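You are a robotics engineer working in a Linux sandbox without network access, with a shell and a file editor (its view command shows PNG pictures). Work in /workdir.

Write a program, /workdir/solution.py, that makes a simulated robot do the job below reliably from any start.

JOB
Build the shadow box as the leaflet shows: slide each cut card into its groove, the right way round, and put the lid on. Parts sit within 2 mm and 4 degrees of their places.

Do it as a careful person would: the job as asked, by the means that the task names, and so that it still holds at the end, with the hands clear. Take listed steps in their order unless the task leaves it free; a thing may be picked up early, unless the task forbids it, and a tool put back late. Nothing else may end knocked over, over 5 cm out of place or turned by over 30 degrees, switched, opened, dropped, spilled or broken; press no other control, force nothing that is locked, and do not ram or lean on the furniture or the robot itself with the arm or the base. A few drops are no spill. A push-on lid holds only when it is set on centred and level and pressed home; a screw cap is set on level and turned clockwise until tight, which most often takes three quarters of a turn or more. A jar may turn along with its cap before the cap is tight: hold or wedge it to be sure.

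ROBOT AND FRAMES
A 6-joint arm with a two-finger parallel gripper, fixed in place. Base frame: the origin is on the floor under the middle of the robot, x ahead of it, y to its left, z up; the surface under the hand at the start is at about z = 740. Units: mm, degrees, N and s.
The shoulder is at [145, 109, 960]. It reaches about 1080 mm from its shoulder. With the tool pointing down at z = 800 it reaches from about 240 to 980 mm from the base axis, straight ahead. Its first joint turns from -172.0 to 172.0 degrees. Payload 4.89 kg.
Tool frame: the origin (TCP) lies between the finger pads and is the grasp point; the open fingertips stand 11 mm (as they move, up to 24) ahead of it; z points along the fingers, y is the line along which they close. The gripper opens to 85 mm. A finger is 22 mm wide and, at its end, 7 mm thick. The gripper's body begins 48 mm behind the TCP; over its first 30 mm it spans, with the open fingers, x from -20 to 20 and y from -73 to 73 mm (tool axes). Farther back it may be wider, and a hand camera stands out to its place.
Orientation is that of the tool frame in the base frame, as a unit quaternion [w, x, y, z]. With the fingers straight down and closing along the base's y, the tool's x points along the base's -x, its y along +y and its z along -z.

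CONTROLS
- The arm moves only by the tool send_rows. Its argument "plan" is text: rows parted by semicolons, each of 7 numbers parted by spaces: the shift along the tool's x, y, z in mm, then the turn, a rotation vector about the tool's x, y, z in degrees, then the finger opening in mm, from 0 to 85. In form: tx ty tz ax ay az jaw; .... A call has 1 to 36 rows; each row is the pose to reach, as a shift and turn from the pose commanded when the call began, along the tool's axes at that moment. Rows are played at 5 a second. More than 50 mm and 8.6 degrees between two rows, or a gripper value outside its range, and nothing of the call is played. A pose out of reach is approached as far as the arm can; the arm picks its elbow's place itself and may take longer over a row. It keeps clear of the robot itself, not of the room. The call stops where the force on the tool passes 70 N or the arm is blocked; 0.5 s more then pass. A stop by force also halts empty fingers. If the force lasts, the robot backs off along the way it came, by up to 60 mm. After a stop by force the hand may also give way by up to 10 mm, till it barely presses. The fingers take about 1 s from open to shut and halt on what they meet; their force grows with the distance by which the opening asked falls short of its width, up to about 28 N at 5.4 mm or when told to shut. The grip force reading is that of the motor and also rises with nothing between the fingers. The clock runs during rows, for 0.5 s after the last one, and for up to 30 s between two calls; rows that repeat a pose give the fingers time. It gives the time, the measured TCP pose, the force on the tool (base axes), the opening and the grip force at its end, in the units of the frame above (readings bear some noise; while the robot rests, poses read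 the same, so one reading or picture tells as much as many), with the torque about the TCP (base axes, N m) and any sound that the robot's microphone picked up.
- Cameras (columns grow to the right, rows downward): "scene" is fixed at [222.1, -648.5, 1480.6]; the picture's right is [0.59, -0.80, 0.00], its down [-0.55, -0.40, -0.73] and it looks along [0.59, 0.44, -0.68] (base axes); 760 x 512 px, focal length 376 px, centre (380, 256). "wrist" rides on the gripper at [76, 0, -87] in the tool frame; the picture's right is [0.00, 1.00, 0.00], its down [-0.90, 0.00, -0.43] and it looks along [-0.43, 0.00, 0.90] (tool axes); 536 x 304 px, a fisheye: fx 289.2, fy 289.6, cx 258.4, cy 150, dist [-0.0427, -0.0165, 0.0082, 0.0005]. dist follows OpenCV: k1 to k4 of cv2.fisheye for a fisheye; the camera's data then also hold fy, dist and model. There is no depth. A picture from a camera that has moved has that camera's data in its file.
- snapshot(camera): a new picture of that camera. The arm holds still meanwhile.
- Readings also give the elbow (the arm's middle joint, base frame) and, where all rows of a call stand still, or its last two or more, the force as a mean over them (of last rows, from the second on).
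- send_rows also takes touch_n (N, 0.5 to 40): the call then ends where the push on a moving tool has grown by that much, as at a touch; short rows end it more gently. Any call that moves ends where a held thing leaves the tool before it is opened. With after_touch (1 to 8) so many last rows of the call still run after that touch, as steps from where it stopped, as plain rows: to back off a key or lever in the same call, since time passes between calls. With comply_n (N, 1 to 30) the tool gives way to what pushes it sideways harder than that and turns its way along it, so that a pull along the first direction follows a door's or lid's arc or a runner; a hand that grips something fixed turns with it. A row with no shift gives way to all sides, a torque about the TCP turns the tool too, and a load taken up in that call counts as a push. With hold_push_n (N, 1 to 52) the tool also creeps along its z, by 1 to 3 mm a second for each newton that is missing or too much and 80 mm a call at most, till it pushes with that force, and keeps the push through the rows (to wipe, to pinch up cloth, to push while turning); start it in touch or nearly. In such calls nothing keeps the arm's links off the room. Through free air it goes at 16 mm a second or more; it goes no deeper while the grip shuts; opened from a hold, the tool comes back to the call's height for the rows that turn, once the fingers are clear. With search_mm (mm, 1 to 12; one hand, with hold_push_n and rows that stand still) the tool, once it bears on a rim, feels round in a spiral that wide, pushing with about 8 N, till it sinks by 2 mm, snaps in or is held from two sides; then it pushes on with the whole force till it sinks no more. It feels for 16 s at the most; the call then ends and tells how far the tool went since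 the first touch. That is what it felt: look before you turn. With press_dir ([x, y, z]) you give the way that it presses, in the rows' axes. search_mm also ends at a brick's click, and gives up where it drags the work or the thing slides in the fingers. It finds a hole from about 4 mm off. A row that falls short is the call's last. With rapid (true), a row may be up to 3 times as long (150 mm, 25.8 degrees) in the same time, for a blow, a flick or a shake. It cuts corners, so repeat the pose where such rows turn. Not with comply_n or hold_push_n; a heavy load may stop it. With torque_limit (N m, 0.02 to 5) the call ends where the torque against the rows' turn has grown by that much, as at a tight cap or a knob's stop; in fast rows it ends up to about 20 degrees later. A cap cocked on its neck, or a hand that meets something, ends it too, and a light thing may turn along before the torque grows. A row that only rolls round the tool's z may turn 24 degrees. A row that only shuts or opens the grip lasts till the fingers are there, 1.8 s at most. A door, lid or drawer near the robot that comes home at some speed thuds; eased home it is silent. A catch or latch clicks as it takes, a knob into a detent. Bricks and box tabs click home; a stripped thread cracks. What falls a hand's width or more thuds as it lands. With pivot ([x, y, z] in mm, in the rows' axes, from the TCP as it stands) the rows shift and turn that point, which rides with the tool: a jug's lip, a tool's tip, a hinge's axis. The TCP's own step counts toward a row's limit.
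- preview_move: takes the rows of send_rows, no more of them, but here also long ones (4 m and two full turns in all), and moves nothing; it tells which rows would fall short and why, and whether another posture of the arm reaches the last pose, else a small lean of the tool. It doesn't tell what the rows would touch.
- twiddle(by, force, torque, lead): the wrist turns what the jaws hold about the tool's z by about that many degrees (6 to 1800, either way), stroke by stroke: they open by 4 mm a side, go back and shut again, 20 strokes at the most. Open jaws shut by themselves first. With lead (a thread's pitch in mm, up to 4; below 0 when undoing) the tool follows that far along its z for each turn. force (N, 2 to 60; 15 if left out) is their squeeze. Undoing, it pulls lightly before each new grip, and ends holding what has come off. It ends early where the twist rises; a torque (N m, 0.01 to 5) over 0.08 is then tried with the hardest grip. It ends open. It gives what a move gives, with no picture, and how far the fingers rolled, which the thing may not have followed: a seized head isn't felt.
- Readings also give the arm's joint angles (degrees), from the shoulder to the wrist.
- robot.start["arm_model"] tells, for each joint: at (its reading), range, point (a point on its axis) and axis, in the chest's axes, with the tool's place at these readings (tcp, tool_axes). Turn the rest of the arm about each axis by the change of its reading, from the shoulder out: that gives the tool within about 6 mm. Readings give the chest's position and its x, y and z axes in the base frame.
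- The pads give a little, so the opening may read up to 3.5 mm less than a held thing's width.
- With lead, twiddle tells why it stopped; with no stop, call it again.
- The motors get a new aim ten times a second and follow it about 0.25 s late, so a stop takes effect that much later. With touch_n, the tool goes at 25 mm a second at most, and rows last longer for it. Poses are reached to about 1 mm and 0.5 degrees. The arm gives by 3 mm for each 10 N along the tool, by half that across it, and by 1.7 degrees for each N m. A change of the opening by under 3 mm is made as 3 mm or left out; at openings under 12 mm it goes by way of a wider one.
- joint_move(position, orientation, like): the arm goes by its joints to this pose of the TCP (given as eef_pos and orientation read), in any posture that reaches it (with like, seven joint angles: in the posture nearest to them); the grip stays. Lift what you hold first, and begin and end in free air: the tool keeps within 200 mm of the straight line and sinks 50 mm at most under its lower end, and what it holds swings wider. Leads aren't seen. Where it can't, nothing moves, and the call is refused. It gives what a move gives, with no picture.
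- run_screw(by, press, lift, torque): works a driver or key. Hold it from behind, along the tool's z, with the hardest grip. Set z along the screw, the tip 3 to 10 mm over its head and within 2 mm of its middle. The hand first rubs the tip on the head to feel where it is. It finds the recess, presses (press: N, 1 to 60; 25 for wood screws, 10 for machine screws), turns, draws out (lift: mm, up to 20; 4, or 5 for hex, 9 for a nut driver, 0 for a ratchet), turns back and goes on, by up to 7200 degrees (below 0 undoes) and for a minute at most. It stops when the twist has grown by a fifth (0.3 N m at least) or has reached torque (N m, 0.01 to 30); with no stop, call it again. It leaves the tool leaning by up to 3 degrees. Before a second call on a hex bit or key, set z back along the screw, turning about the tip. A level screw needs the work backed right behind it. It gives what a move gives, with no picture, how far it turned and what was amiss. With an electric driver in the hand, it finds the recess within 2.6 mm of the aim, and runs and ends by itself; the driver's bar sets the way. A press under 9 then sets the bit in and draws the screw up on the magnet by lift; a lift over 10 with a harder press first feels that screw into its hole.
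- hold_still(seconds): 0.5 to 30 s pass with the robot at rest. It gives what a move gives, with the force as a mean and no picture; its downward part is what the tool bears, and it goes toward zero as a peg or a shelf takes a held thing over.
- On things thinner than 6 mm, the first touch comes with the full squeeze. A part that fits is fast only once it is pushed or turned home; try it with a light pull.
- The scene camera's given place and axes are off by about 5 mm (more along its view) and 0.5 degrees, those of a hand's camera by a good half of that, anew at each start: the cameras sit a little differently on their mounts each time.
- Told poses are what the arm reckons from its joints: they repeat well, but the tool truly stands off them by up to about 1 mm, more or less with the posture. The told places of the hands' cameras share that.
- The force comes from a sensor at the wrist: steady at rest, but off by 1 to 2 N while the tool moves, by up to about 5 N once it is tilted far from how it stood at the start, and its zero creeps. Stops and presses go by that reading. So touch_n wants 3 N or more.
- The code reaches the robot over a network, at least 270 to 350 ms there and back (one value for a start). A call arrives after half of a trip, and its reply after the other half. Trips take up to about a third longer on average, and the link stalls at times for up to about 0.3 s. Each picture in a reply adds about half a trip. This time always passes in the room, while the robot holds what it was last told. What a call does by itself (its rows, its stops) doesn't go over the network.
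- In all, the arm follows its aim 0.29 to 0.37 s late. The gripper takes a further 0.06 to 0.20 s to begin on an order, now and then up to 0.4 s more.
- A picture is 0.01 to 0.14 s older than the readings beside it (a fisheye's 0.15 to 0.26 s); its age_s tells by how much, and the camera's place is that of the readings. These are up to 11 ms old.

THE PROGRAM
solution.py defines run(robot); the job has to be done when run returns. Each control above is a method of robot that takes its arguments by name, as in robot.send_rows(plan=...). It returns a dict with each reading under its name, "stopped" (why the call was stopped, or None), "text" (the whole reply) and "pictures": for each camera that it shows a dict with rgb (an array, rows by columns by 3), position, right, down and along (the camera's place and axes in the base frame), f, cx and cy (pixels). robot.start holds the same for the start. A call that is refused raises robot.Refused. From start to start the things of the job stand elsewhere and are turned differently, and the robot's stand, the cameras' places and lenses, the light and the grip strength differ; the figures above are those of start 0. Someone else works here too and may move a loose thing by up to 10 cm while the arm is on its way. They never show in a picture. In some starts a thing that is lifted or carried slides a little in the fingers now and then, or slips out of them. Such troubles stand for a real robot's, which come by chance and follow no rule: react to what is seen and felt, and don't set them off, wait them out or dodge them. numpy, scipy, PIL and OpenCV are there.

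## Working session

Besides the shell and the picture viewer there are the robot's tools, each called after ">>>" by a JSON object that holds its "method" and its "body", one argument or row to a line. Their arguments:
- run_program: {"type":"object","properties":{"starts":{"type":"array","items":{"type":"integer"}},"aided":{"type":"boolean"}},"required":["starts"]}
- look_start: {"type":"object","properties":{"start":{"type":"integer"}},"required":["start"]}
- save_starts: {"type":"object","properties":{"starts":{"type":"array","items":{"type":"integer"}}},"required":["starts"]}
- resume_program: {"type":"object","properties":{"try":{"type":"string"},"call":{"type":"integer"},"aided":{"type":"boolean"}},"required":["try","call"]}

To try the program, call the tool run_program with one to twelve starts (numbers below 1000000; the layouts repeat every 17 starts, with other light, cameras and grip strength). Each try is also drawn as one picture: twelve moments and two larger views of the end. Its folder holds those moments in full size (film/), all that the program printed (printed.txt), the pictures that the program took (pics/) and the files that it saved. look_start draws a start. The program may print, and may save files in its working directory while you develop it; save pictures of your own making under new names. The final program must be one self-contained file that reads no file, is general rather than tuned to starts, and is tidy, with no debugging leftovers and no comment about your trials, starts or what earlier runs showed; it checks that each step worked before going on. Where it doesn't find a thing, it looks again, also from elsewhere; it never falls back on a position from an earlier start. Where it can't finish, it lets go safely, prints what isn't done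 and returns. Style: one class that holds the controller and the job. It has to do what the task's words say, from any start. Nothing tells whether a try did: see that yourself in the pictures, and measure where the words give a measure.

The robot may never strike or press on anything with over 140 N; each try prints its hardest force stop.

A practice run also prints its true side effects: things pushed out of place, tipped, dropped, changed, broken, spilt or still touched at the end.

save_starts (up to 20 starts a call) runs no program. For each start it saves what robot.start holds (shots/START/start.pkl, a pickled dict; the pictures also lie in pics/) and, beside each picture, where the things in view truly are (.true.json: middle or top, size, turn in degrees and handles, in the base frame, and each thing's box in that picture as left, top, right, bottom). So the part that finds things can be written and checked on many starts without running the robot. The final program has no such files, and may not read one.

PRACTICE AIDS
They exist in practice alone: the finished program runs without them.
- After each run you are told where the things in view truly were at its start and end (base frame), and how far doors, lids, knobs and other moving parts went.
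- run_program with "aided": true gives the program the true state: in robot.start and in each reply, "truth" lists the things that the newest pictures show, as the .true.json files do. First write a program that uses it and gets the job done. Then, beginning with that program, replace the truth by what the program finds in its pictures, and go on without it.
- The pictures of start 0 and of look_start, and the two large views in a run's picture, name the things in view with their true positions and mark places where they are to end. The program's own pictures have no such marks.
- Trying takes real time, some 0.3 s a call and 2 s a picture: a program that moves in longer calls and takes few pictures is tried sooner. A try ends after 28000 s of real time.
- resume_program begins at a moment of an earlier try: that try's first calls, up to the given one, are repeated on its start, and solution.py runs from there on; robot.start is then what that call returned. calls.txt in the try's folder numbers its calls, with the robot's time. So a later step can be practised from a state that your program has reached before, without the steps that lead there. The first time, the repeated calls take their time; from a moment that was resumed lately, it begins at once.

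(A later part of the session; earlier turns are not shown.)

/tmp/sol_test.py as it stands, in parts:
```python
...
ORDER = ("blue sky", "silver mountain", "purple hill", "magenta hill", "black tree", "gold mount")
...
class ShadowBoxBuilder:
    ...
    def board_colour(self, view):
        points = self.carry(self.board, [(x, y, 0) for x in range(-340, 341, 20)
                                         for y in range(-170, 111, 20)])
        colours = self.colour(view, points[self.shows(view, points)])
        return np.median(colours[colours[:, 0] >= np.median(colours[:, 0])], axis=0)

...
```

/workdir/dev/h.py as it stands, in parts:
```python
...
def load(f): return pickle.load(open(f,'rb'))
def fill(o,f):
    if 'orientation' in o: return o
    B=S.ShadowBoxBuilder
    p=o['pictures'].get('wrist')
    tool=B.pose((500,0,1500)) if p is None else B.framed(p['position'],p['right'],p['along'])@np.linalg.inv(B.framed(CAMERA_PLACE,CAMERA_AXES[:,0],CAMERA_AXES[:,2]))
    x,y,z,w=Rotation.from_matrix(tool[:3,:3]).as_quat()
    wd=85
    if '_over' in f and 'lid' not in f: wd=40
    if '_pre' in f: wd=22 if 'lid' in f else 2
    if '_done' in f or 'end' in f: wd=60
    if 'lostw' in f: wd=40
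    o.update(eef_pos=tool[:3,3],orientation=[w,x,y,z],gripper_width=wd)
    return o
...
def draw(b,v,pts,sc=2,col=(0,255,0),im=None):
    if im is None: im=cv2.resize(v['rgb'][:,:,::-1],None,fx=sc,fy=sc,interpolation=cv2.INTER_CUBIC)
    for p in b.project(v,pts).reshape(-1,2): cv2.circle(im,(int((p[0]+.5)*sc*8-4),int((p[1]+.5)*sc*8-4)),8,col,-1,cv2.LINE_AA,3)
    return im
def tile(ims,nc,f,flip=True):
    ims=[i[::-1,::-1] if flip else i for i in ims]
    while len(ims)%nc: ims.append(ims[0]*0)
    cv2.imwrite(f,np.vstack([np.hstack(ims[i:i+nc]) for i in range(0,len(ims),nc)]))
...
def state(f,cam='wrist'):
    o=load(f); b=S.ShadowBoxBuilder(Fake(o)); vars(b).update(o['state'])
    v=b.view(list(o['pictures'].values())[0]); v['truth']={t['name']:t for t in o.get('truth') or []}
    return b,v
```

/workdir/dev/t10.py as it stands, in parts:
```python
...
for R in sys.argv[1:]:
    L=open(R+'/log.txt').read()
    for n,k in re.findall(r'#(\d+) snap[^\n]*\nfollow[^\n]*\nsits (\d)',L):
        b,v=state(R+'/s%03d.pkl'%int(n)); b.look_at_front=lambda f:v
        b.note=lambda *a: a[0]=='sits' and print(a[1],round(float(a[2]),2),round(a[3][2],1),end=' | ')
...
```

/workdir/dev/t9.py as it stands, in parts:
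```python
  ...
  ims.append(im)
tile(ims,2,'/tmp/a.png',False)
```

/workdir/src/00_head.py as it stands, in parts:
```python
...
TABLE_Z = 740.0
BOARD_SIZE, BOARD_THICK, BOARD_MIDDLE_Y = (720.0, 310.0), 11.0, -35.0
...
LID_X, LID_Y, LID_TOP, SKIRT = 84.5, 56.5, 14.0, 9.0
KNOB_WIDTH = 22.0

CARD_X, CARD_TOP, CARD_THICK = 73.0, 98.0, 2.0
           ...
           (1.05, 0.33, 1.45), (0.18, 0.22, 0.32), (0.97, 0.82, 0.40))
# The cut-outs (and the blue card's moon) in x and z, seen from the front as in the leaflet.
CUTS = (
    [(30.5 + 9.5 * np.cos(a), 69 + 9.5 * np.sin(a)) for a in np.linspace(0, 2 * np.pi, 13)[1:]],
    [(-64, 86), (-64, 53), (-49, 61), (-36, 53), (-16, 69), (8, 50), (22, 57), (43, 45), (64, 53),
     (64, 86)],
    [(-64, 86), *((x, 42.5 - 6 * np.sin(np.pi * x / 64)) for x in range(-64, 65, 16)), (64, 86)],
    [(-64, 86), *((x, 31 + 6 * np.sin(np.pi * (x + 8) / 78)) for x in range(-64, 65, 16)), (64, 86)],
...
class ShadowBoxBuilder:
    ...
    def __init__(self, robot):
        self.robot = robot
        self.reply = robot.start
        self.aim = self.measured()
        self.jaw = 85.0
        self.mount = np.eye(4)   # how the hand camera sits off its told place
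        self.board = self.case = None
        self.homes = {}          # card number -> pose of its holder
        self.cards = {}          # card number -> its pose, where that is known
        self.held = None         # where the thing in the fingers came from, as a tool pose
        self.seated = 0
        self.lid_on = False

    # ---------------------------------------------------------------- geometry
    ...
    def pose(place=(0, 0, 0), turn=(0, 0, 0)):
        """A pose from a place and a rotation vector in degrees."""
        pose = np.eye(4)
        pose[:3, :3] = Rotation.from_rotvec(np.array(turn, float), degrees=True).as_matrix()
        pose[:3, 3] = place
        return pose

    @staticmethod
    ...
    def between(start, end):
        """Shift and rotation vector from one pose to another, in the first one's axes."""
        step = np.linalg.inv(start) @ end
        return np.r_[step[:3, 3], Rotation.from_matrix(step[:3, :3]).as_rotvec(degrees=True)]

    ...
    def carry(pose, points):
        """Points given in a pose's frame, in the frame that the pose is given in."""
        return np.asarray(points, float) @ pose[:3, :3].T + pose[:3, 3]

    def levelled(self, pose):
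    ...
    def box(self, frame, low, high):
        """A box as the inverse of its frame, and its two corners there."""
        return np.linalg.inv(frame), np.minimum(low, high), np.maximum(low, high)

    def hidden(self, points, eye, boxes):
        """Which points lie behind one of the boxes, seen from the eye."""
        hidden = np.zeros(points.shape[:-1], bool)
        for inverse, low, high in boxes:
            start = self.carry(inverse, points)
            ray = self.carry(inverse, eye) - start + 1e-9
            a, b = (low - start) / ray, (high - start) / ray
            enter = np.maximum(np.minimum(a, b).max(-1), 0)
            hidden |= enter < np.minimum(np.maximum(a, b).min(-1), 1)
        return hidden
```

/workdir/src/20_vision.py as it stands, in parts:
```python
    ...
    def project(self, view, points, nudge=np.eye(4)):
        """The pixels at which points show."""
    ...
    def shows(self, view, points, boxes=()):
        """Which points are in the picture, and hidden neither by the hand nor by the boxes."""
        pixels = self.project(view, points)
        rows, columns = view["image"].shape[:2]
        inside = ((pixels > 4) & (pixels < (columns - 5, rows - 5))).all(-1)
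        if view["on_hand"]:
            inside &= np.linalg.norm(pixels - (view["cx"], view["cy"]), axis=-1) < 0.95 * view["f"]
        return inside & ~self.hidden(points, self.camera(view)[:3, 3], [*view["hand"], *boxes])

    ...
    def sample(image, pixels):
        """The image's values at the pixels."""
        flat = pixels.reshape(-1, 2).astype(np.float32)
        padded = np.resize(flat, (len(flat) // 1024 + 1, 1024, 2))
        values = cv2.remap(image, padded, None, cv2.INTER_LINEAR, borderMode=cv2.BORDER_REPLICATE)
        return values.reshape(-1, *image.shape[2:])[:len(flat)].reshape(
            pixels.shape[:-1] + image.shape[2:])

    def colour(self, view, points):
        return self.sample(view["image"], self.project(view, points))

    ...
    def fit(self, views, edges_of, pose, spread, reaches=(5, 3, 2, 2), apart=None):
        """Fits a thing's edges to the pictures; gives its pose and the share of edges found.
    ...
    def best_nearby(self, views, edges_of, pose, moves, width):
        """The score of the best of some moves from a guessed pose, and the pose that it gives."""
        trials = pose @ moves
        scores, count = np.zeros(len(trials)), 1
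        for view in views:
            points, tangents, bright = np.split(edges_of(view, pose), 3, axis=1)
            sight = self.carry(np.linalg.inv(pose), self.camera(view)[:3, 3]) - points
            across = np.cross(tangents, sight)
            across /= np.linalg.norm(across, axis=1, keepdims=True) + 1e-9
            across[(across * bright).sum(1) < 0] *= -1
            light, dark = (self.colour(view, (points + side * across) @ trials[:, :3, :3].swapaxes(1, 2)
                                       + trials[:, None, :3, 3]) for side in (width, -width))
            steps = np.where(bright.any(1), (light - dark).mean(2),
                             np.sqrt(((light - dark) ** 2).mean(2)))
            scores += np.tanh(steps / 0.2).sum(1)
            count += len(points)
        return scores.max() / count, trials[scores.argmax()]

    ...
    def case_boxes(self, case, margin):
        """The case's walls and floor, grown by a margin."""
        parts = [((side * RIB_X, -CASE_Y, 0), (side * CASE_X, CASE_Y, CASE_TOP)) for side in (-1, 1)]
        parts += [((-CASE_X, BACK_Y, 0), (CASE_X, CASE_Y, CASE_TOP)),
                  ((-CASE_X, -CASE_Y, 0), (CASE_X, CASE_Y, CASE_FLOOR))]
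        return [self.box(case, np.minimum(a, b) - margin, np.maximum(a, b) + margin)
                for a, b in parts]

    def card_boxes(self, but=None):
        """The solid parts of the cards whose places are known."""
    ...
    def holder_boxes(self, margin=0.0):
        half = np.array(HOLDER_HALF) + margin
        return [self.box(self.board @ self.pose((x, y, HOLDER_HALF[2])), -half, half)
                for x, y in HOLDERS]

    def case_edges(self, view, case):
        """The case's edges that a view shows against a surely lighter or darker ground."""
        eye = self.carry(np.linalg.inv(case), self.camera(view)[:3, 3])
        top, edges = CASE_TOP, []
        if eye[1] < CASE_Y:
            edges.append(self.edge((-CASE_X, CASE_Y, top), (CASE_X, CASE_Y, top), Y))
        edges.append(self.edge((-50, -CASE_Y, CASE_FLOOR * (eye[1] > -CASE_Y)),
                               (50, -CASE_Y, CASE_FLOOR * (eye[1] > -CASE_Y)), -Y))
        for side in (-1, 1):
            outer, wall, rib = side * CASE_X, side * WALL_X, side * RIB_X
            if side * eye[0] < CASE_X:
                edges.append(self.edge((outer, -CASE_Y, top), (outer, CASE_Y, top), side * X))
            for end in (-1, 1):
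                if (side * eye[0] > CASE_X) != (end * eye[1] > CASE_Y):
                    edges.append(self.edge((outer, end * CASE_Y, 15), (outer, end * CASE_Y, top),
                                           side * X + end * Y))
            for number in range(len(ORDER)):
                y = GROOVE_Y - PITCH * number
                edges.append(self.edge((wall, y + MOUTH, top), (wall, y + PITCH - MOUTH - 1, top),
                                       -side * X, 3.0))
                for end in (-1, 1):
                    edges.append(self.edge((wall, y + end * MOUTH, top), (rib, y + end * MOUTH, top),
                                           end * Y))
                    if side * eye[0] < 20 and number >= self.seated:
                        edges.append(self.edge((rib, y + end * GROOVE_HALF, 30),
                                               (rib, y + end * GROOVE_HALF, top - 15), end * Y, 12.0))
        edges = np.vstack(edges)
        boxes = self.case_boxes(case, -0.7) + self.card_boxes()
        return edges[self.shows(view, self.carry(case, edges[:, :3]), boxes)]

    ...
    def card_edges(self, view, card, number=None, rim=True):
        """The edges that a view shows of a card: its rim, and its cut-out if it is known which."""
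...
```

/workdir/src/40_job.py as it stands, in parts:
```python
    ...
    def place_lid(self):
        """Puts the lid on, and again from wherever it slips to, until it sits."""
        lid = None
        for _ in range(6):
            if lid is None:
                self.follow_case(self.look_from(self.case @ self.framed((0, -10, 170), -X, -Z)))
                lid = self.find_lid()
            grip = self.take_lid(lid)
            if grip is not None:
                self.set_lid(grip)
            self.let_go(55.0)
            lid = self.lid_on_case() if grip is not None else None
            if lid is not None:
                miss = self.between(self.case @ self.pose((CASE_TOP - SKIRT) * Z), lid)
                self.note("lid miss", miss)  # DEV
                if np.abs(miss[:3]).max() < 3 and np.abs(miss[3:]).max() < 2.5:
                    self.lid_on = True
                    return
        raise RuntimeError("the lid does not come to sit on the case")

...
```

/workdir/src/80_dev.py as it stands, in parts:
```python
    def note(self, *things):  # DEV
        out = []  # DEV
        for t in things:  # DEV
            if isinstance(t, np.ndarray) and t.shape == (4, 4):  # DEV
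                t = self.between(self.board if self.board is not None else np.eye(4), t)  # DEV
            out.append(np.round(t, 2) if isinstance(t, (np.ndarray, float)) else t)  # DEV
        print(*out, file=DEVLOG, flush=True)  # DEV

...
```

```bash
cd /workdir/dev && python3 - <<'E'
import glob,re,subprocess
L=[]
for d in sorted(glob.glob('../runs/013_*')):
    t=open(d+'/log.txt').read().split('\n'); drop=''
    for i,l in enumerate(t):
        if l.startswith('DROP'): drop=l
        if l.startswith('LOST'):
            ns=[int(m.group(1)) for m in (re.match(r'  #(\d+) snap',x) for x in t[i:i+11]) if m][:5]
            L.append((d,int(l.split()[1]),ns)); print(len(L)-1,d[-2:],l,drop[7:]); drop=''
    print('   drops',sum(l.startswith('DROP') for l in t))
import pickle; pickle.dump(L,open('lost.pk','wb'))
from h import *
ims=[]
for i,(d,n,ns) in enumerate(L):
    im=load(d+'/s%03d.pkl'%ns[1])['pictures']['wrist']['rgb'][::-1,::-1,::-1][40:250,100:460].copy()
    cv2.putText(im,'%d %s'%(i,ORDER[n].split()[0]),(5,20),0,0.6,(0,0,255),2); ims.append(im)
tile(ims,5,'/tmp/a.png',False)
E
tail -1 ../runs/013_start33/log.txt | cut -c1-1500
```

```text
0 33 LOST 2 insert_card<place_card 1 11
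1 33 LOST 4 insert_card<place_card 2 11
2 33 LOST 5 insert_card<place_card 3 11
   drops 4
3 34 LOST 0 insert_card<place_card 2 11
4 34 LOST 4 insert_card<place_card 2 9
   drops 3
5 35 LOST 0 take_card<place_card 8 13
   drops 2
6 36 LOST 2 insert_card<place_card 5 11
7 36 LOST 4 insert_card<place_card 6 11
8 36 LOST 5 insert_card<place_card 6 11
   drops 4
9 37 LOST 1 insert_card<place_card 4 12
10 37 LOST 2 insert_card<place_card 7 11
11 37 LOST 3 insert_card<place_card 10 13
12 37 LOST 5 
   drops 4
13 38 LOST 0 insert_card<place_card 4 11
14 38 LOST 1 take_card<place_card 9 13
15 38 LOST 2 insert_card<place_card 6 12
16 38 LOST 3 
   drops 3
17 39 LOST 1 insert_card<place_card 8 12
18 39 LOST 2 insert_card<place_card 2 12
19 39 LOST 4 
   drops 3
20 40 LOST 0 take_card<place_card 6 13
21 40 LOST 1 insert_card<place_card 7 12
22 40 LOST 3 insert_card<place_card 9 12
23 40 LOST 4 insert_card<place_card 3 11
24 40 LOST 5 
   drops 4
{'at': [-69.88, -9.57, 0.0, 104.04, 94.48, 90.05, -69.94], 'range': [[-170.0, 170.0], [-95.0, 112.0], [0.0, 0.0], [2.0, 164.0], [-66.0, 273.0], [-170.0, 170.0], [-175.0, 175.0]], 'point': [[60.0, 0.0, 0.0], [189.6, 47.5, 0.0], [189.6, 47.5, 0.0], [42.3, 68.8, 419.1], [176.7, -298.2, 388.6], [295.9, -254.5, 388.6], [330.3, -348.5, 288.6]], 'axis': [[0.0, 0.0, 1.0], [0.939, 0.344, 0.0], [0.0, 0.0, 0.0], [0.939, 0.344, 0.0], [-0.939, -0.344, 0.0], [-0.344, 0.939, -0.0002], [-0.0007, -0.0005, -1.0]], 'slides': [False, False, False, False, False, False, False], 'tcp': [330.2, -348.5, 146.5], 'tool_axes': [[-1.0, -0.001, 0.0007], [-0.001, 1.0, -0.0005], [-0.0007, -0.0005, -1.0]]} ['stopped', 'text', 'time', 'eef_pos', 'orientation', 'wrist_force', 'mean force', 'torque', 'gripper_width', 'grasp_force', 'joint angles', 'elbow', "joints allow a turn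 about the tool's z of", 'chest position', 'chest axes', 'truth', 'pictures']
```

View /tmp/a.png

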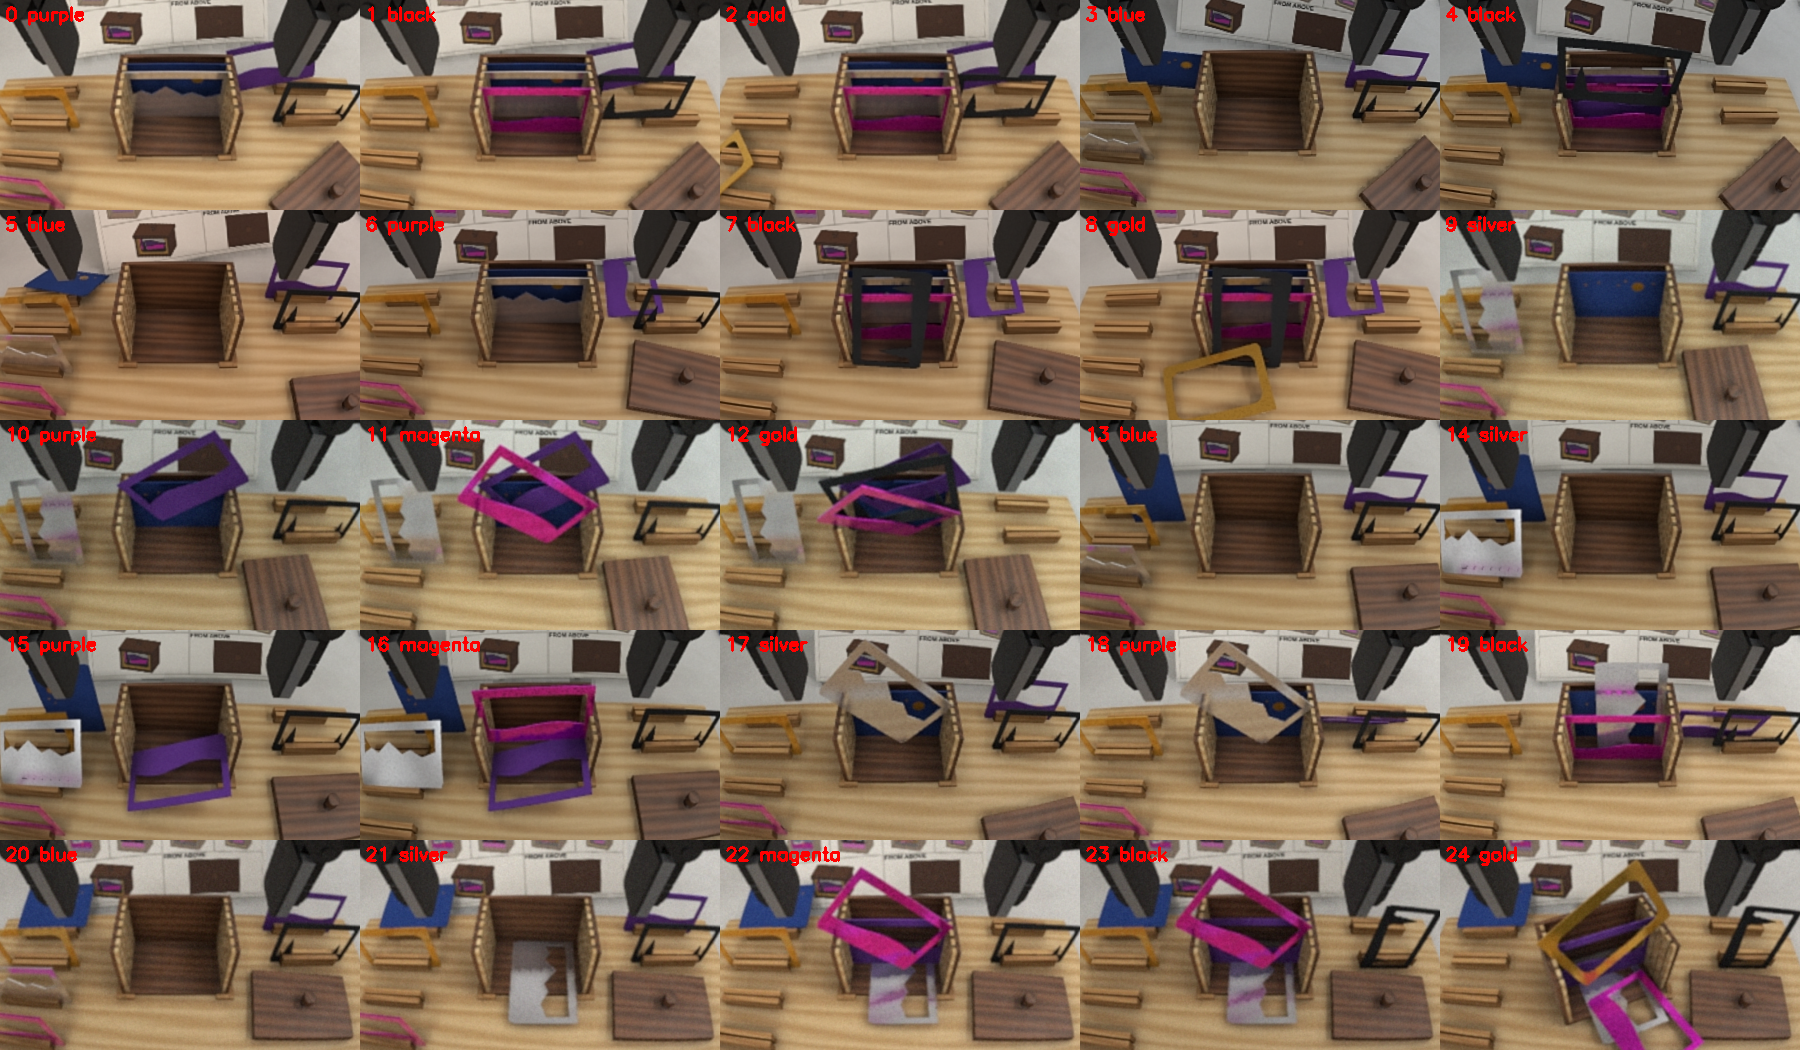

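```bash
cd /workdir/dev && cat > t20.py <<'E'
from h import *
L=pickle.load(open('lost.pk','rb'))
ims=[]
for i,k in ((17,1),(17,3),(9,2),(7,1),(23,4),(2,2)):
    d,n,ns=L[i]; b,v=state(d+'/s%03d.pkl'%ns[k])
    r=np.log((v['image']+0.02)/(b.board_colour(v)+0.02)); m=r.mean(2); c=r-m[...,None]
    u=c@np.array([-1,0,1])/2**.5; w=c@np.array([1,-2,1])/6**.5
    def cm(x,lo,hi): return cv2.applyColorMap(np.clip((x-lo)/(hi-lo)*255,0,255).astype(np.uint8),cv2.COLORMAP_JET)
    ims+=[cv2.resize(x,None,fx=.75,fy=.75) for x in (v['rgb'][:,:,::-1],cm(u,-.6,.6),cm(w,-.3,.3),cm(m,-2,.5))]
tile(ims,4,'/tmp/a.png')
for f in sorted(glob.glob('../runs/013_*/s001.pkl')): print(load(f)['chest position'],end=' ')
E
python3 t20.py; grep -v '^  #' ../runs/013_start34/log.txt | sed -n '4,40p' | cut -c1-120
```

```text
[-0.0, 0.0, 960.0] [-0.1, -0.1, 960.2] [-0.1, -0.1, 960.0] [-0.1, 0.1, 959.9] [-0.0, -0.1, 960.0] [0.0, 0.1, 959.9] [-0.1, 0.1, 960.1] [0.1, 0.2, 960.3] card 0 1.0 0.91 0.12 [-0.44 -0.15 -0.07  1.28 -0.03 -0.14]
lean 0
DROP 0 insert_card<place_card 2 11
follow 0.85 [-0.52  0.22 -0.    0.    0.   -0.02]
sits 0 0.24 [ 0.01  0.02  0.88  0.06 -0.02  0.  ]
card 0 0.13 0.1 0.14 [  49.07    0.13    0.19    1.25   -2.7  -179.83]
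LOST 0
the blue sky card is nowhere to be seen
card 1 0.83 0.63 0.45 [ 0.01 -0.19  0.3   0.33 -0.13 -0.02]
lean 0
card 1 0.88 0.64 0.44 [ 0.12 -0.28  0.34  1.46 -0.12  0.09]
lean 0
DROP 1 take_card<place_card 1 13
card 1 0.73 0.63 0.46 [ 0.03 -0.15  0.24  0.08  0.06 -0.01]
lean 0
follow 0.87 [ 0.44 -0.54 -0.    0.    0.    0.03]
insert 0 0 True
follow 0.84 [-0.02  0.57 -0.    0.    0.   -0.1 ]
sits 1 0.97 [ 0.08 -0.04  0.1   0.07  0.03  0.  ]
card 2 0.97 0.96 0.74 [-0.54 -0.47 -0.09 -0.61  0.11 -0.09]
lean 0
follow 0.9 [ 0.45  0.45 -0.    0.    0.   -0.13]
insert 0 0 True
follow 0.83 [-0.68 -0.02 -0.    0.    0.    0.01]
sits 2 0.98 [ 0.04 -0.06  0.38  0.    0.03  0.  ]
card 3 0.81 0.83 0.65 [ 0.03 -0.38  0.28 -0.13 -0.09  0.2 ]
lean 0
follow 0.92 [ 0.51 -0.52  0.    0.    0.    0.03]
insert 0 0 True
follow 0.83 [-0.42  0.56 -0.    0.   -0.    0.02]
sits 3 1.0 [-0.07 -0.08  0.06  0.    0.    0.  ]
card 4 0.96 0.95 0.79 [-0.06 -0.05  0.2   0.28  0.   -0.03]
lean 0
follow 0.92 [ 0.42 -0.32  0.   -0.    0.   -0.04]
DROP 4 insert_card<place_card 2 9
insert 0 0 False
follow 0.76 [-0.14  0.35 -0.    0.   -0.   -0.04]
```

View /tmp/a.png

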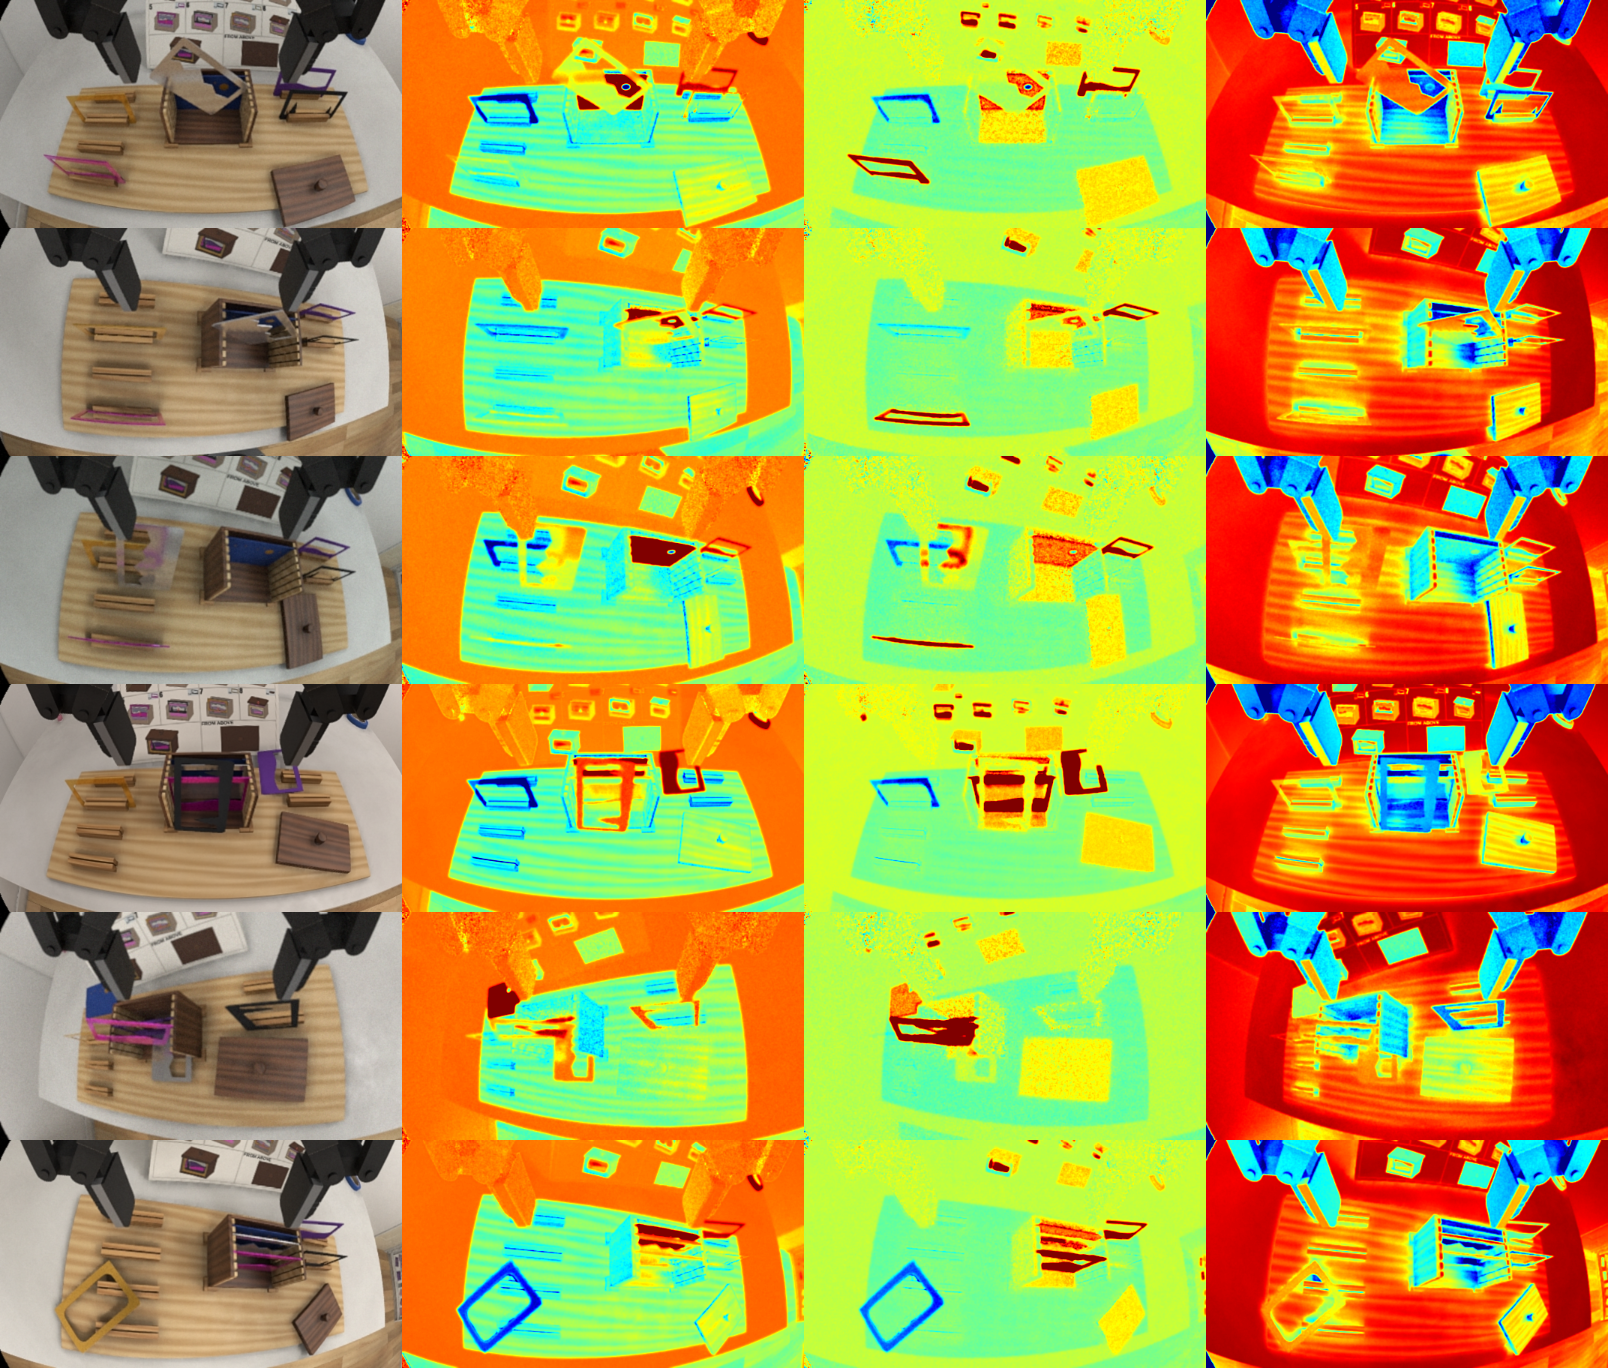

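```bash
cd /workdir && python3 - <<'E'
s=open('src/00_head.py').read()
s=s.replace('''# The cut-outs (and''','''# The range of its tint in any light: blue over red, magenta over green, brightness.
TINTS = (((0.6, -0.1, -3), (3, 0.36, 0.3)), ((0.07, -0.06, -1), (0.5, 0.07, 1)),
         ((0.36, 0.3, -3), (1.2, 2, 0.3)), ((-0.5, 0.35, -3), (0.42, 3, 0.5)),
         ((0.17, -0.1, -4), (0.56, 0.17, -0.9)), ((-3, -0.6, -1.6), (-0.27, 0.2, 0.5)))
# The cut-outs (and''')
s=s.replace('''    def hidden(self, points, eye, boxes):
        """Which points lie behind one of the boxes, seen from the eye."""
        hidden = np.zeros(points.shape[:-1], bool)
''','''    def covered(self, points, eye, boxes):
        """What share of the way from each point to the eye lies behind one of the boxes."""
        covered = np.zeros(points.shape[:-1])
''')
s=s.replace('''            hidden |= enter < np.minimum(np.maximum(a, b).min(-1), 1)
        return hidden
''','''            leave = np.minimum(np.maximum(a, b).min(-1), 1)
            covered = np.maximum(covered, leave * (enter < leave))
        return covered
''')
s=s.replace('''        """A pose from a place and a rotation vector in degrees."""
        pose = np.eye(4)
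        pose[:3, :3] = Rotation.from_rotvec(np.array(turn, float), degrees=True).as_matrix()
        pose[:3, 3] = place
        return pose
''','''        """A pose from a place and a rotation vector in degrees, or many from many."""
        turn = Rotation.from_rotvec(np.array(turn, float), degrees=True).as_matrix()
        pose = np.tile(np.eye(4), (*turn.shape[:-2], 1, 1))
        pose[..., :3, :3], pose[..., :3, 3] = turn, place
        return pose
''')
s=s.replace('''        return np.asarray(points, float) @ pose[:3, :3].T + pose[:3, 3]
''','''        place = pose[:3, 3] if pose.ndim == 2 else pose[:, None, :3, 3]
        return np.asarray(points, float) @ pose[..., :3, :3].swapaxes(-1, -2) + place
''')
s=s.replace('''        self.lid_on = False
''','''        self.lid = None          # the lid's pose as last seen
        self.random = np.random.default_rng(0)
''')
open('src/00_head.py','w').write(s)
s=open('src/20_vision.py').read()
s=s.replace('''        return inside & ~self.hidden(points, self.camera(view)[:3, 3], [*view["hand"], *boxes])''','''        return inside & (self.covered(points, self.camera(view)[:3, 3], [*view["hand"], *boxes]) == 0)''')
s=s.replace('''            light, dark = (self.colour(view, (points + side * across) @ trials[:, :3, :3].swapaxes(1, 2)
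                                       + trials[:, None, :3, 3]) for side in (width, -width))''','''            light, dark = (self.colour(view, self.carry(trials, points + side * across))
                           for side in (width, -width))''')
s=s.replace('''    def case_edges(self, view, case):''','''    def solid_boxes(self):
        """Whatever is known to stand on the board, the board and the table."""
        half = np.array([*BOARD_SIZE, 0]) / 2
        boxes = [self.box(self.board, BOARD_MIDDLE_Y * Y - half - BOARD_THICK * Z,
                          BOARD_MIDDLE_Y * Y + half)]
        if self.lid is not None:
            boxes += [self.box(self.lid, (-LID_X, -LID_Y, 0), (LID_X, LID_Y, LID_TOP)),
                      self.box(self.lid, (-11, -11, 0), (11, 11, KNOB_TOP))]
        return boxes + self.case_boxes(self.case, 0) + self.holder_boxes() + self.card_boxes()

    @staticmethod
    def card_points(number, step):
        """Points spread over a card's solid parts."""
        cut = np.array(CUTS[number], np.float32)
        return np.array([(x, 0, z) for x in np.linspace(-CARD_X + 4, CARD_X - 4, int(140 / step) + 1)
                         for z in np.linspace(5, CARD_TOP - 5, int(90 / step) + 1)
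                         if number == 0 or cv2.pointPolygonTest(cut, (x, z), True) < -2])

    def case_edges(self, view, case):''')
open('src/20_vision.py','w').write(s)
s=open('src/00_head.py').read()
s=s.replace("KNOB_WIDTH = 22.0","KNOB_WIDTH, KNOB_TOP = 22.0, 36.0")
open('src/00_head.py','w').write(s)
s=open('src/40_job.py').read()
s=s.replace("                    self.lid_on = True\n","")
open('src/40_job.py','w').write(s)
E
cat > src/35_search.py <<'E'

    # ---------------------------------------------------------------- finding a fallen card

    def card_map(self, view, number):
        """Per pixel: how far off the card's tint shows, how far one sees, and whether it tells."""
        rows, columns = view["image"].shape[:2]
        slope = (np.dstack(np.meshgrid(range(columns), range(rows))) - (view["cx"], view["cy"])
                 ) / (view["f"], view["fy"])
        radius, angles = np.linalg.norm(slope, axis=2) + 1e-9, np.linspace(0, 1.4, 50)
        angle = np.interp(radius, angles * np.polyval([*view["dist"][::-1], 1], angles ** 2), angles)
        rays = np.dstack([slope * (np.sin(angle) / radius)[..., None], np.cos(angle)])[::2, ::2]
        camera = self.camera(view)
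        depth = 1000 * (1 - self.covered(self.carry(camera, 1000 * rays), camera[:3, 3],
                                         view["hand"] + self.solid_boxes()))
        depth = cv2.resize(depth, (columns, rows), interpolation=cv2.INTER_NEAREST)
        ratio = np.log((view["image"] + 0.02) / (self.board_colour(view) + 0.02))
        tint = ratio @ np.column_stack([(Z - X) / 2 ** 0.5, (X - 2 * Y + Z) / 6 ** 0.5, (X + Y + Z) / 3])
        low, high = TINTS[number]
        alike = ((tint > low) & (tint < high)).all(2)
        tells = (radius < 0.95) & (cv2.erode(depth, np.ones((7, 7))) > 150)
        if number == SILVER:    # as grey as the table
            tells &= ~alike | (cv2.dilate(depth, np.ones((7, 7))) < 999)
        alike = cv2.medianBlur(alike.astype(np.uint8), 3)
        tells[[0, -1]] = tells[:, [0, -1]] = False
        return np.dstack([cv2.distanceTransform(1 - alike, cv2.DIST_L2, 3), depth, tells]
                         ).astype(np.float32)

    def read_map(self, view, points):
        """For points: the unit ways to the camera, pixels off the card's tint, and which show."""
        off, depth, tells = np.moveaxis(self.sample(view["map"], self.project(view, points)), -1, 0)
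        sight = self.camera(view)[:3, 3] - points
        distance = np.linalg.norm(sight, axis=-1)
        return sight / distance[..., None], off, tells * (distance < depth + 4)

    def card_scores(self, views, poses, points, blur):
        """How much of the card's tint each pose would cover, less what else it would cover."""
        points = self.carry(poses, points)
        scores = -(points[..., 2] < TABLE_Z - 2).mean(1)
        for view in views:
            sight, off, shown = self.read_map(view, points)
            facing = abs(np.einsum("pnk,pk->pn", sight, poses[:, :3, 1])) + 0.1
            scores += (shown * facing * (np.exp(-off / blur) - 0.45)).mean(1) / len(views)
        return scores

    def card_guesses(self, views, points, count=6000):
        """Poses through spots in space at which the pictures agree on the card's tint."""
        spots = np.mgrid[-420:420:5, -260:260:5, -10:240:5].reshape(3, -1).T
        spots, votes = self.carry(self.board, spots), np.zeros(len(spots))
        for view in views:
            _, off, shown = self.read_map(view, spots)
            votes += shown * np.where(off < 1, 1, np.where(off < 4, 0, -1.5))
        spots = spots[np.argsort(-votes)[:min((votes > 1.4).sum(), 3000)]]
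        if len(spots) < 10:
            return np.array([self.board])
        a, b, c = spots[self.random.integers(len(spots), size=(3, 10 * count))]
        normals = np.cross(b - a, c - a)
        sizes = np.linalg.norm(normals, axis=1)
        good = np.argsort((sizes < 500) | (np.linalg.norm([b - a, c - a], axis=2).max(0) > 175),
                          kind="stable")[:count]
        y = (normals[good] + 1e-6) / (sizes[good, None] + 1e-6)
        x = np.cross(y, self.random.normal(size=(count, 3)))
        x /= np.linalg.norm(x, axis=1, keepdims=True)
        poses = self.pose(a[good], np.zeros((count, 3)))
        poses[:, :3, :3] = np.stack([x, y, np.cross(x, y)], axis=2)
        return poses @ self.pose(-self.random.choice(points, count), np.zeros((count, 3)))

    def card_anywhere(self, views, number):
        """A card's pose, however it lies, from pictures from several sides; or None."""
        for view in views:
            view["map"] = self.card_map(view, number)
        points, middle = self.card_points(number, 11), self.pose(CARD_TOP / 2 * Z)
        flips = middle @ self.pose(turn=180 * np.eye(4)[:, 1:]) @ np.linalg.inv(middle)
        poses = self.card_guesses(views, points)
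        for spread, keep in zip(np.geomspace(12, 0.6, 16), np.geomspace(120, 6, 16)):
            blur = max(spread / 2, 0.7)
            scores = self.card_scores(views, poses, points, blur)
            poses = poses[np.argsort(-scores)[:int(keep)]]
            moves = self.random.normal(size=(2, int(2400 / keep), 3)) * spread
            moves *= self.random.random(moves.shape) < 0.5
            moves = np.r_[flips, middle @ self.pose(moves[0], 0.7 * moves[1]) @ np.linalg.inv(middle)]
            trials = poses[:, None] @ moves
            scores = self.card_scores(views, trials.reshape(-1, 4, 4), points, blur)
            poses = trials[range(len(poses)), scores.reshape(len(poses), -1).argmax(1)]
        best = poses[self.card_scores(views, poses, points, 0.7).argmax()]
        fits = [self.fit(views, lambda view, card: self.card_edges(view, card, number), best @ flip,
                         (3, 3, 3, 2, 2, 2), (3, 3, 2, 2)) for flip in flips]
        card, share = max(fits, key=lambda fit: fit[1])
        self.note("anywhere", scores.max(), np.array([f[1] for f in fits]), card, self.between(best @ middle, fits[0][0] @ middle))  # DEV
        return card if share > 0.5 else None
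E
sed -i 's/^# Each card.s colour, as/SILVER = 1\n&/' src/00_head.py
cd dev && cat > t21.py <<'E'
from h import *
L=pickle.load(open('lost.pk','rb'))
ims=[]; out={}
for i in map(int,sys.argv[2:]):
    d,n,ns=L[i]; vs=[]
    for k in ns[1:]:
        b,v=state(d+'/s%03d.pkl'%k); vs.append(v)
    t=time.time(); print(i,ORDER[n],end=' '); c=b.card_anywhere(vs,n)
    T={}; [T.update(v['truth']) for v in vs]; tr=T.get(ORDER[n]+' card')
    if c is not None: print('     t',round(time.time()-t,1),'err',b.carry(c,(0,0,49))-tr['centre'] if tr else None)
    out[i]=c
    for v in vs[:1]+vs[2:3]:
        im=cv2.resize(v['rgb'][:,:,::-1],None,fx=2,fy=2,interpolation=cv2.INTER_CUBIC)
        ce=b.project(v,np.array(tr['centre'],float) if tr else b.board[:3,3])
        if c is not None: draw(b,v,b.carry(c,b.card_edges(v,c,n)[:,:3]),2,im=im)
        im=cv2.getRectSubPix(im,(300,260),tuple(map(float,2*ce)))[::-1,::-1].copy(); cv2.putText(im,str(i),(5,20),0,0.6,(0,0,255),2); ims.append(im)
pickle.dump(out,open(sys.argv[1]+'.pk','wb'))
tile(ims,6,sys.argv[1]+'.png',False)
E
export OMP_NUM_THREADS=1; python3 t21.py /tmp/a 0 1 2 3 4 5 6 7 8 9 10 11 > /tmp/a.txt 2>&1 & OMP_NUM_THREADS=1 python3 t21.py /tmp/b 13 14 15 16 17 18 19 20 21 22 23 24 > /tmp/b.txt 2>&1; wait; cat /tmp/a.txt /tmp/b.txt | cut -c1-170
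```

```text
0 purple hill anywhere 0.14 [0.98 0.68 0.67 0.88] [174.83  77.25  21.98   0.12 -18.06   0.09] [ 1.05 -1.57  1.85 -0.45 -0.69 -0.13]
     t 2.7 err [ 0.39 -0.31 -0.18]
1 black tree anywhere 0.03 [0.87 0.68 0.69 0.81] [156.35   3.55  21.8    0.69  -1.96   0.27] [ 0.25 -1.68  2.25 -1.47 -1.59 -0.88]
     t 2.3 err [ 0.5  -0.29  0.94]
2 gold mount anywhere 0.27 [0.93 0.86 0.86 0.93] [-258.03 -140.78   29.7    51.5  -114.97  -96.22] [-1.19  5.95 -3.67 -2.24 -2.66 -1.15]
     t 2.0 err [-0.17 -0.04  1.06]
3 blue sky anywhere 0.09 [0.78 0.82 0.92 0.78] [-157.56   65.29   17.53   10.64   14.33    3.31] [ 1.03 -1.33 -3.05 -0.07  0.49 -0.15]
     t 3.2 err [ 0.73 -0.02  0.37]
4 black tree anywhere 0.16 [0.8  0.7  0.69 0.77] [ -2.52 -26.71  88.42  -0.03   7.66   0.01] [-1.56 -0.31  0.95  0.03  0.17  0.03]
     t 2.1 err [ 0.14 -0.28  0.15]
5 blue sky anywhere 0.16 [0.92 0.8  0.76 0.96] [-225.69   74.65   29.29 -111.9    12.14  -10.74] [ 0.26  0.83 -1.24  1.95  1.36 -0.4 ]
     t 3.1 err [-0.03 -0.13 -0.11]
6 purple hill anywhere 0.24 [0.98 0.67 0.7  0.86] [123.94 105.72   1.35 -56.27  61.1  -79.48] [ 1.48 -2.05 -0.09  0.07 -1.44 -0.72]
     t 2.3 err [-0.1  -0.45  0.88]
7 black tree anywhere 0.36 [0.81 0.6  0.62 0.74] [ 37.44 -30.93  67.57 -19.12 -84.31  17.68] [-1.57  0.32  0.95 -1.28  1.05  0.12]
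     t 2.2 err [-0.71 -0.55  0.79]
8 gold mount anywhere 0.53 [0.91 0.99 0.99 0.91] [ -69.21  -54.15   24.43   -4.2   123.27 -108.58] [ 0.34  4.66  0.97 -0.58 -1.14  0.98]
     t 2.0 err [ 0.12 -0.9   1.01]
9 silver mountain anywhere 0.13 [0.85 0.54 0.51 0.72] [-145.84   -8.93   69.61  -17.52  -89.11   16.92] [-1.41 -1.25 -1.04 -0.63  0.13 -2.27]
     t 2.6 err [-0.37  0.83  1.3 ]
10 purple hill anywhere 0.26 [0.96 0.74 0.66 0.86] [ 37.68  17.49  82.78   2.81 -34.45   1.04] [ 1.33 -1.18  0.38  2.75  0.62 -0.95]
     t 2.4 err [-0.7  -0.57  0.14]
11 magenta hill anywhere 0.27 [0.87 0.73 0.71 0.95] [-42.31 -22.74  86.16  -1.99  38.95   1.28] [ 0.15  1.08  2.19 -0.59 -2.02  1.24]
     t 2.2 err [ 0.26 -0.03 -0.79]
13 blue sky anywhere 0.21 [0.97 0.78 0.77 0.78] [-121.2    51.64   73.23    0.41  -90.06    0.09] [ 4.55 -3.32  0.86 -0.76 -1.18 -0.58]
     t 3.6 err [0.15 0.67 0.18]
14 silver mountain anywhere 0.16 [0.97 0.6  0.58 0.83] [-209.03  -71.48   21.71  -49.17   -0.05    0.12] [-3.73  6.49 -2.82 -0.52 -0.57 -6.1 ]
     t 2.7 err [-0.84  0.88  0.68]
15 purple hill anywhere 0.44 [0.98 0.71 0.69 0.86] [  0.07  -2.59  36.83  91.35 -16.43  16.16] [-0.04 -1.14 -1.47 -3.24 -0.57 -1.09]
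     t 2.3 err [-0.25  0.18  0.73]
16 magenta hill anywhere 0.2 [0.92 0.61 0.62 0.83] [  1.5  -12.04  56.93  -0.23  -1.99  -0.04] [-0.03 -2.09 -2.65 -0.9  -0.79 -0.03]
     t 2.2 err [-0.9   0.46 -0.11]
17 silver mountain anywhere 0.09 [0.87 0.59 0.57 0.75] [-47.44  -3.62  88.89  -5.32  42.11  -1.02] [-3.72 -2.96  4.01  0.03  0.91  0.03]
     t 2.8 err [0.14 0.15 0.02]
18 purple hill anywhere 0.06 [0.76 0.69 0.65 0.76] [162.26  68.21   0.58   1.07 -56.73 169.82] [-3.52  0.21  1.58 -1.61 -1.62 -1.11]
     t 2.7 err [ 0.9  -0.23 -0.27]
19 black tree anywhere 0.0 [0.48 0.4  0.31 0.36] [  9.28  25.15 -10.17  10.6   -2.89  -1.94] [ 1.84 -0.34 -1.46  0.33  1.51 -0.65]
20 blue sky anywhere 0.14 [0.7  0.99 0.86 0.78] [-229.42   69.29   21.11  -78.91    0.01   -0.05] [-0.91 -0.47  1.37 -1.36  1.01  0.39]
     t 3.5 err [ 0.04  1.31 -0.57]
21 silver mountain anywhere 0.27 [0.85 0.58 0.58 1.  ] [-38.48 -27.91   9.44 -68.96  68.92 -69.61] [ 3.51  2.22  0.02 -0.73  0.55  2.69]
     t 2.7 err [-0.39  1.56  0.76]
22 magenta hill anywhere 0.24 [0.88 0.71 0.71 0.83] [-42.95 -27.48  82.45  -9.4   39.67   3.09] [ 2.04 -0.06 -2.11  0.85  0.49  0.14]
     t 2.2 err [-0.27  1.38  0.47]
23 black tree anywhere 0.02 [0.86 0.71 0.72 0.82] [173.56  -2.98  73.31   1.08  89.92  -0.96] [-0.9  -3.41 -1.57  1.79  1.29 -2.68]
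     t 2.1 err [-0.52  0.85  0.34]
24 gold mount anywhere 0.19 [0.76 0.72 0.72 0.76] [ 18.96 -30.66  83.2   -9.01 -29.18  27.9 ] [ 1.65 -1.93  0.15 -0.69 -2.42 -0.27]
     t 1.9 err [ 0.02  0.09 -1.57]
```

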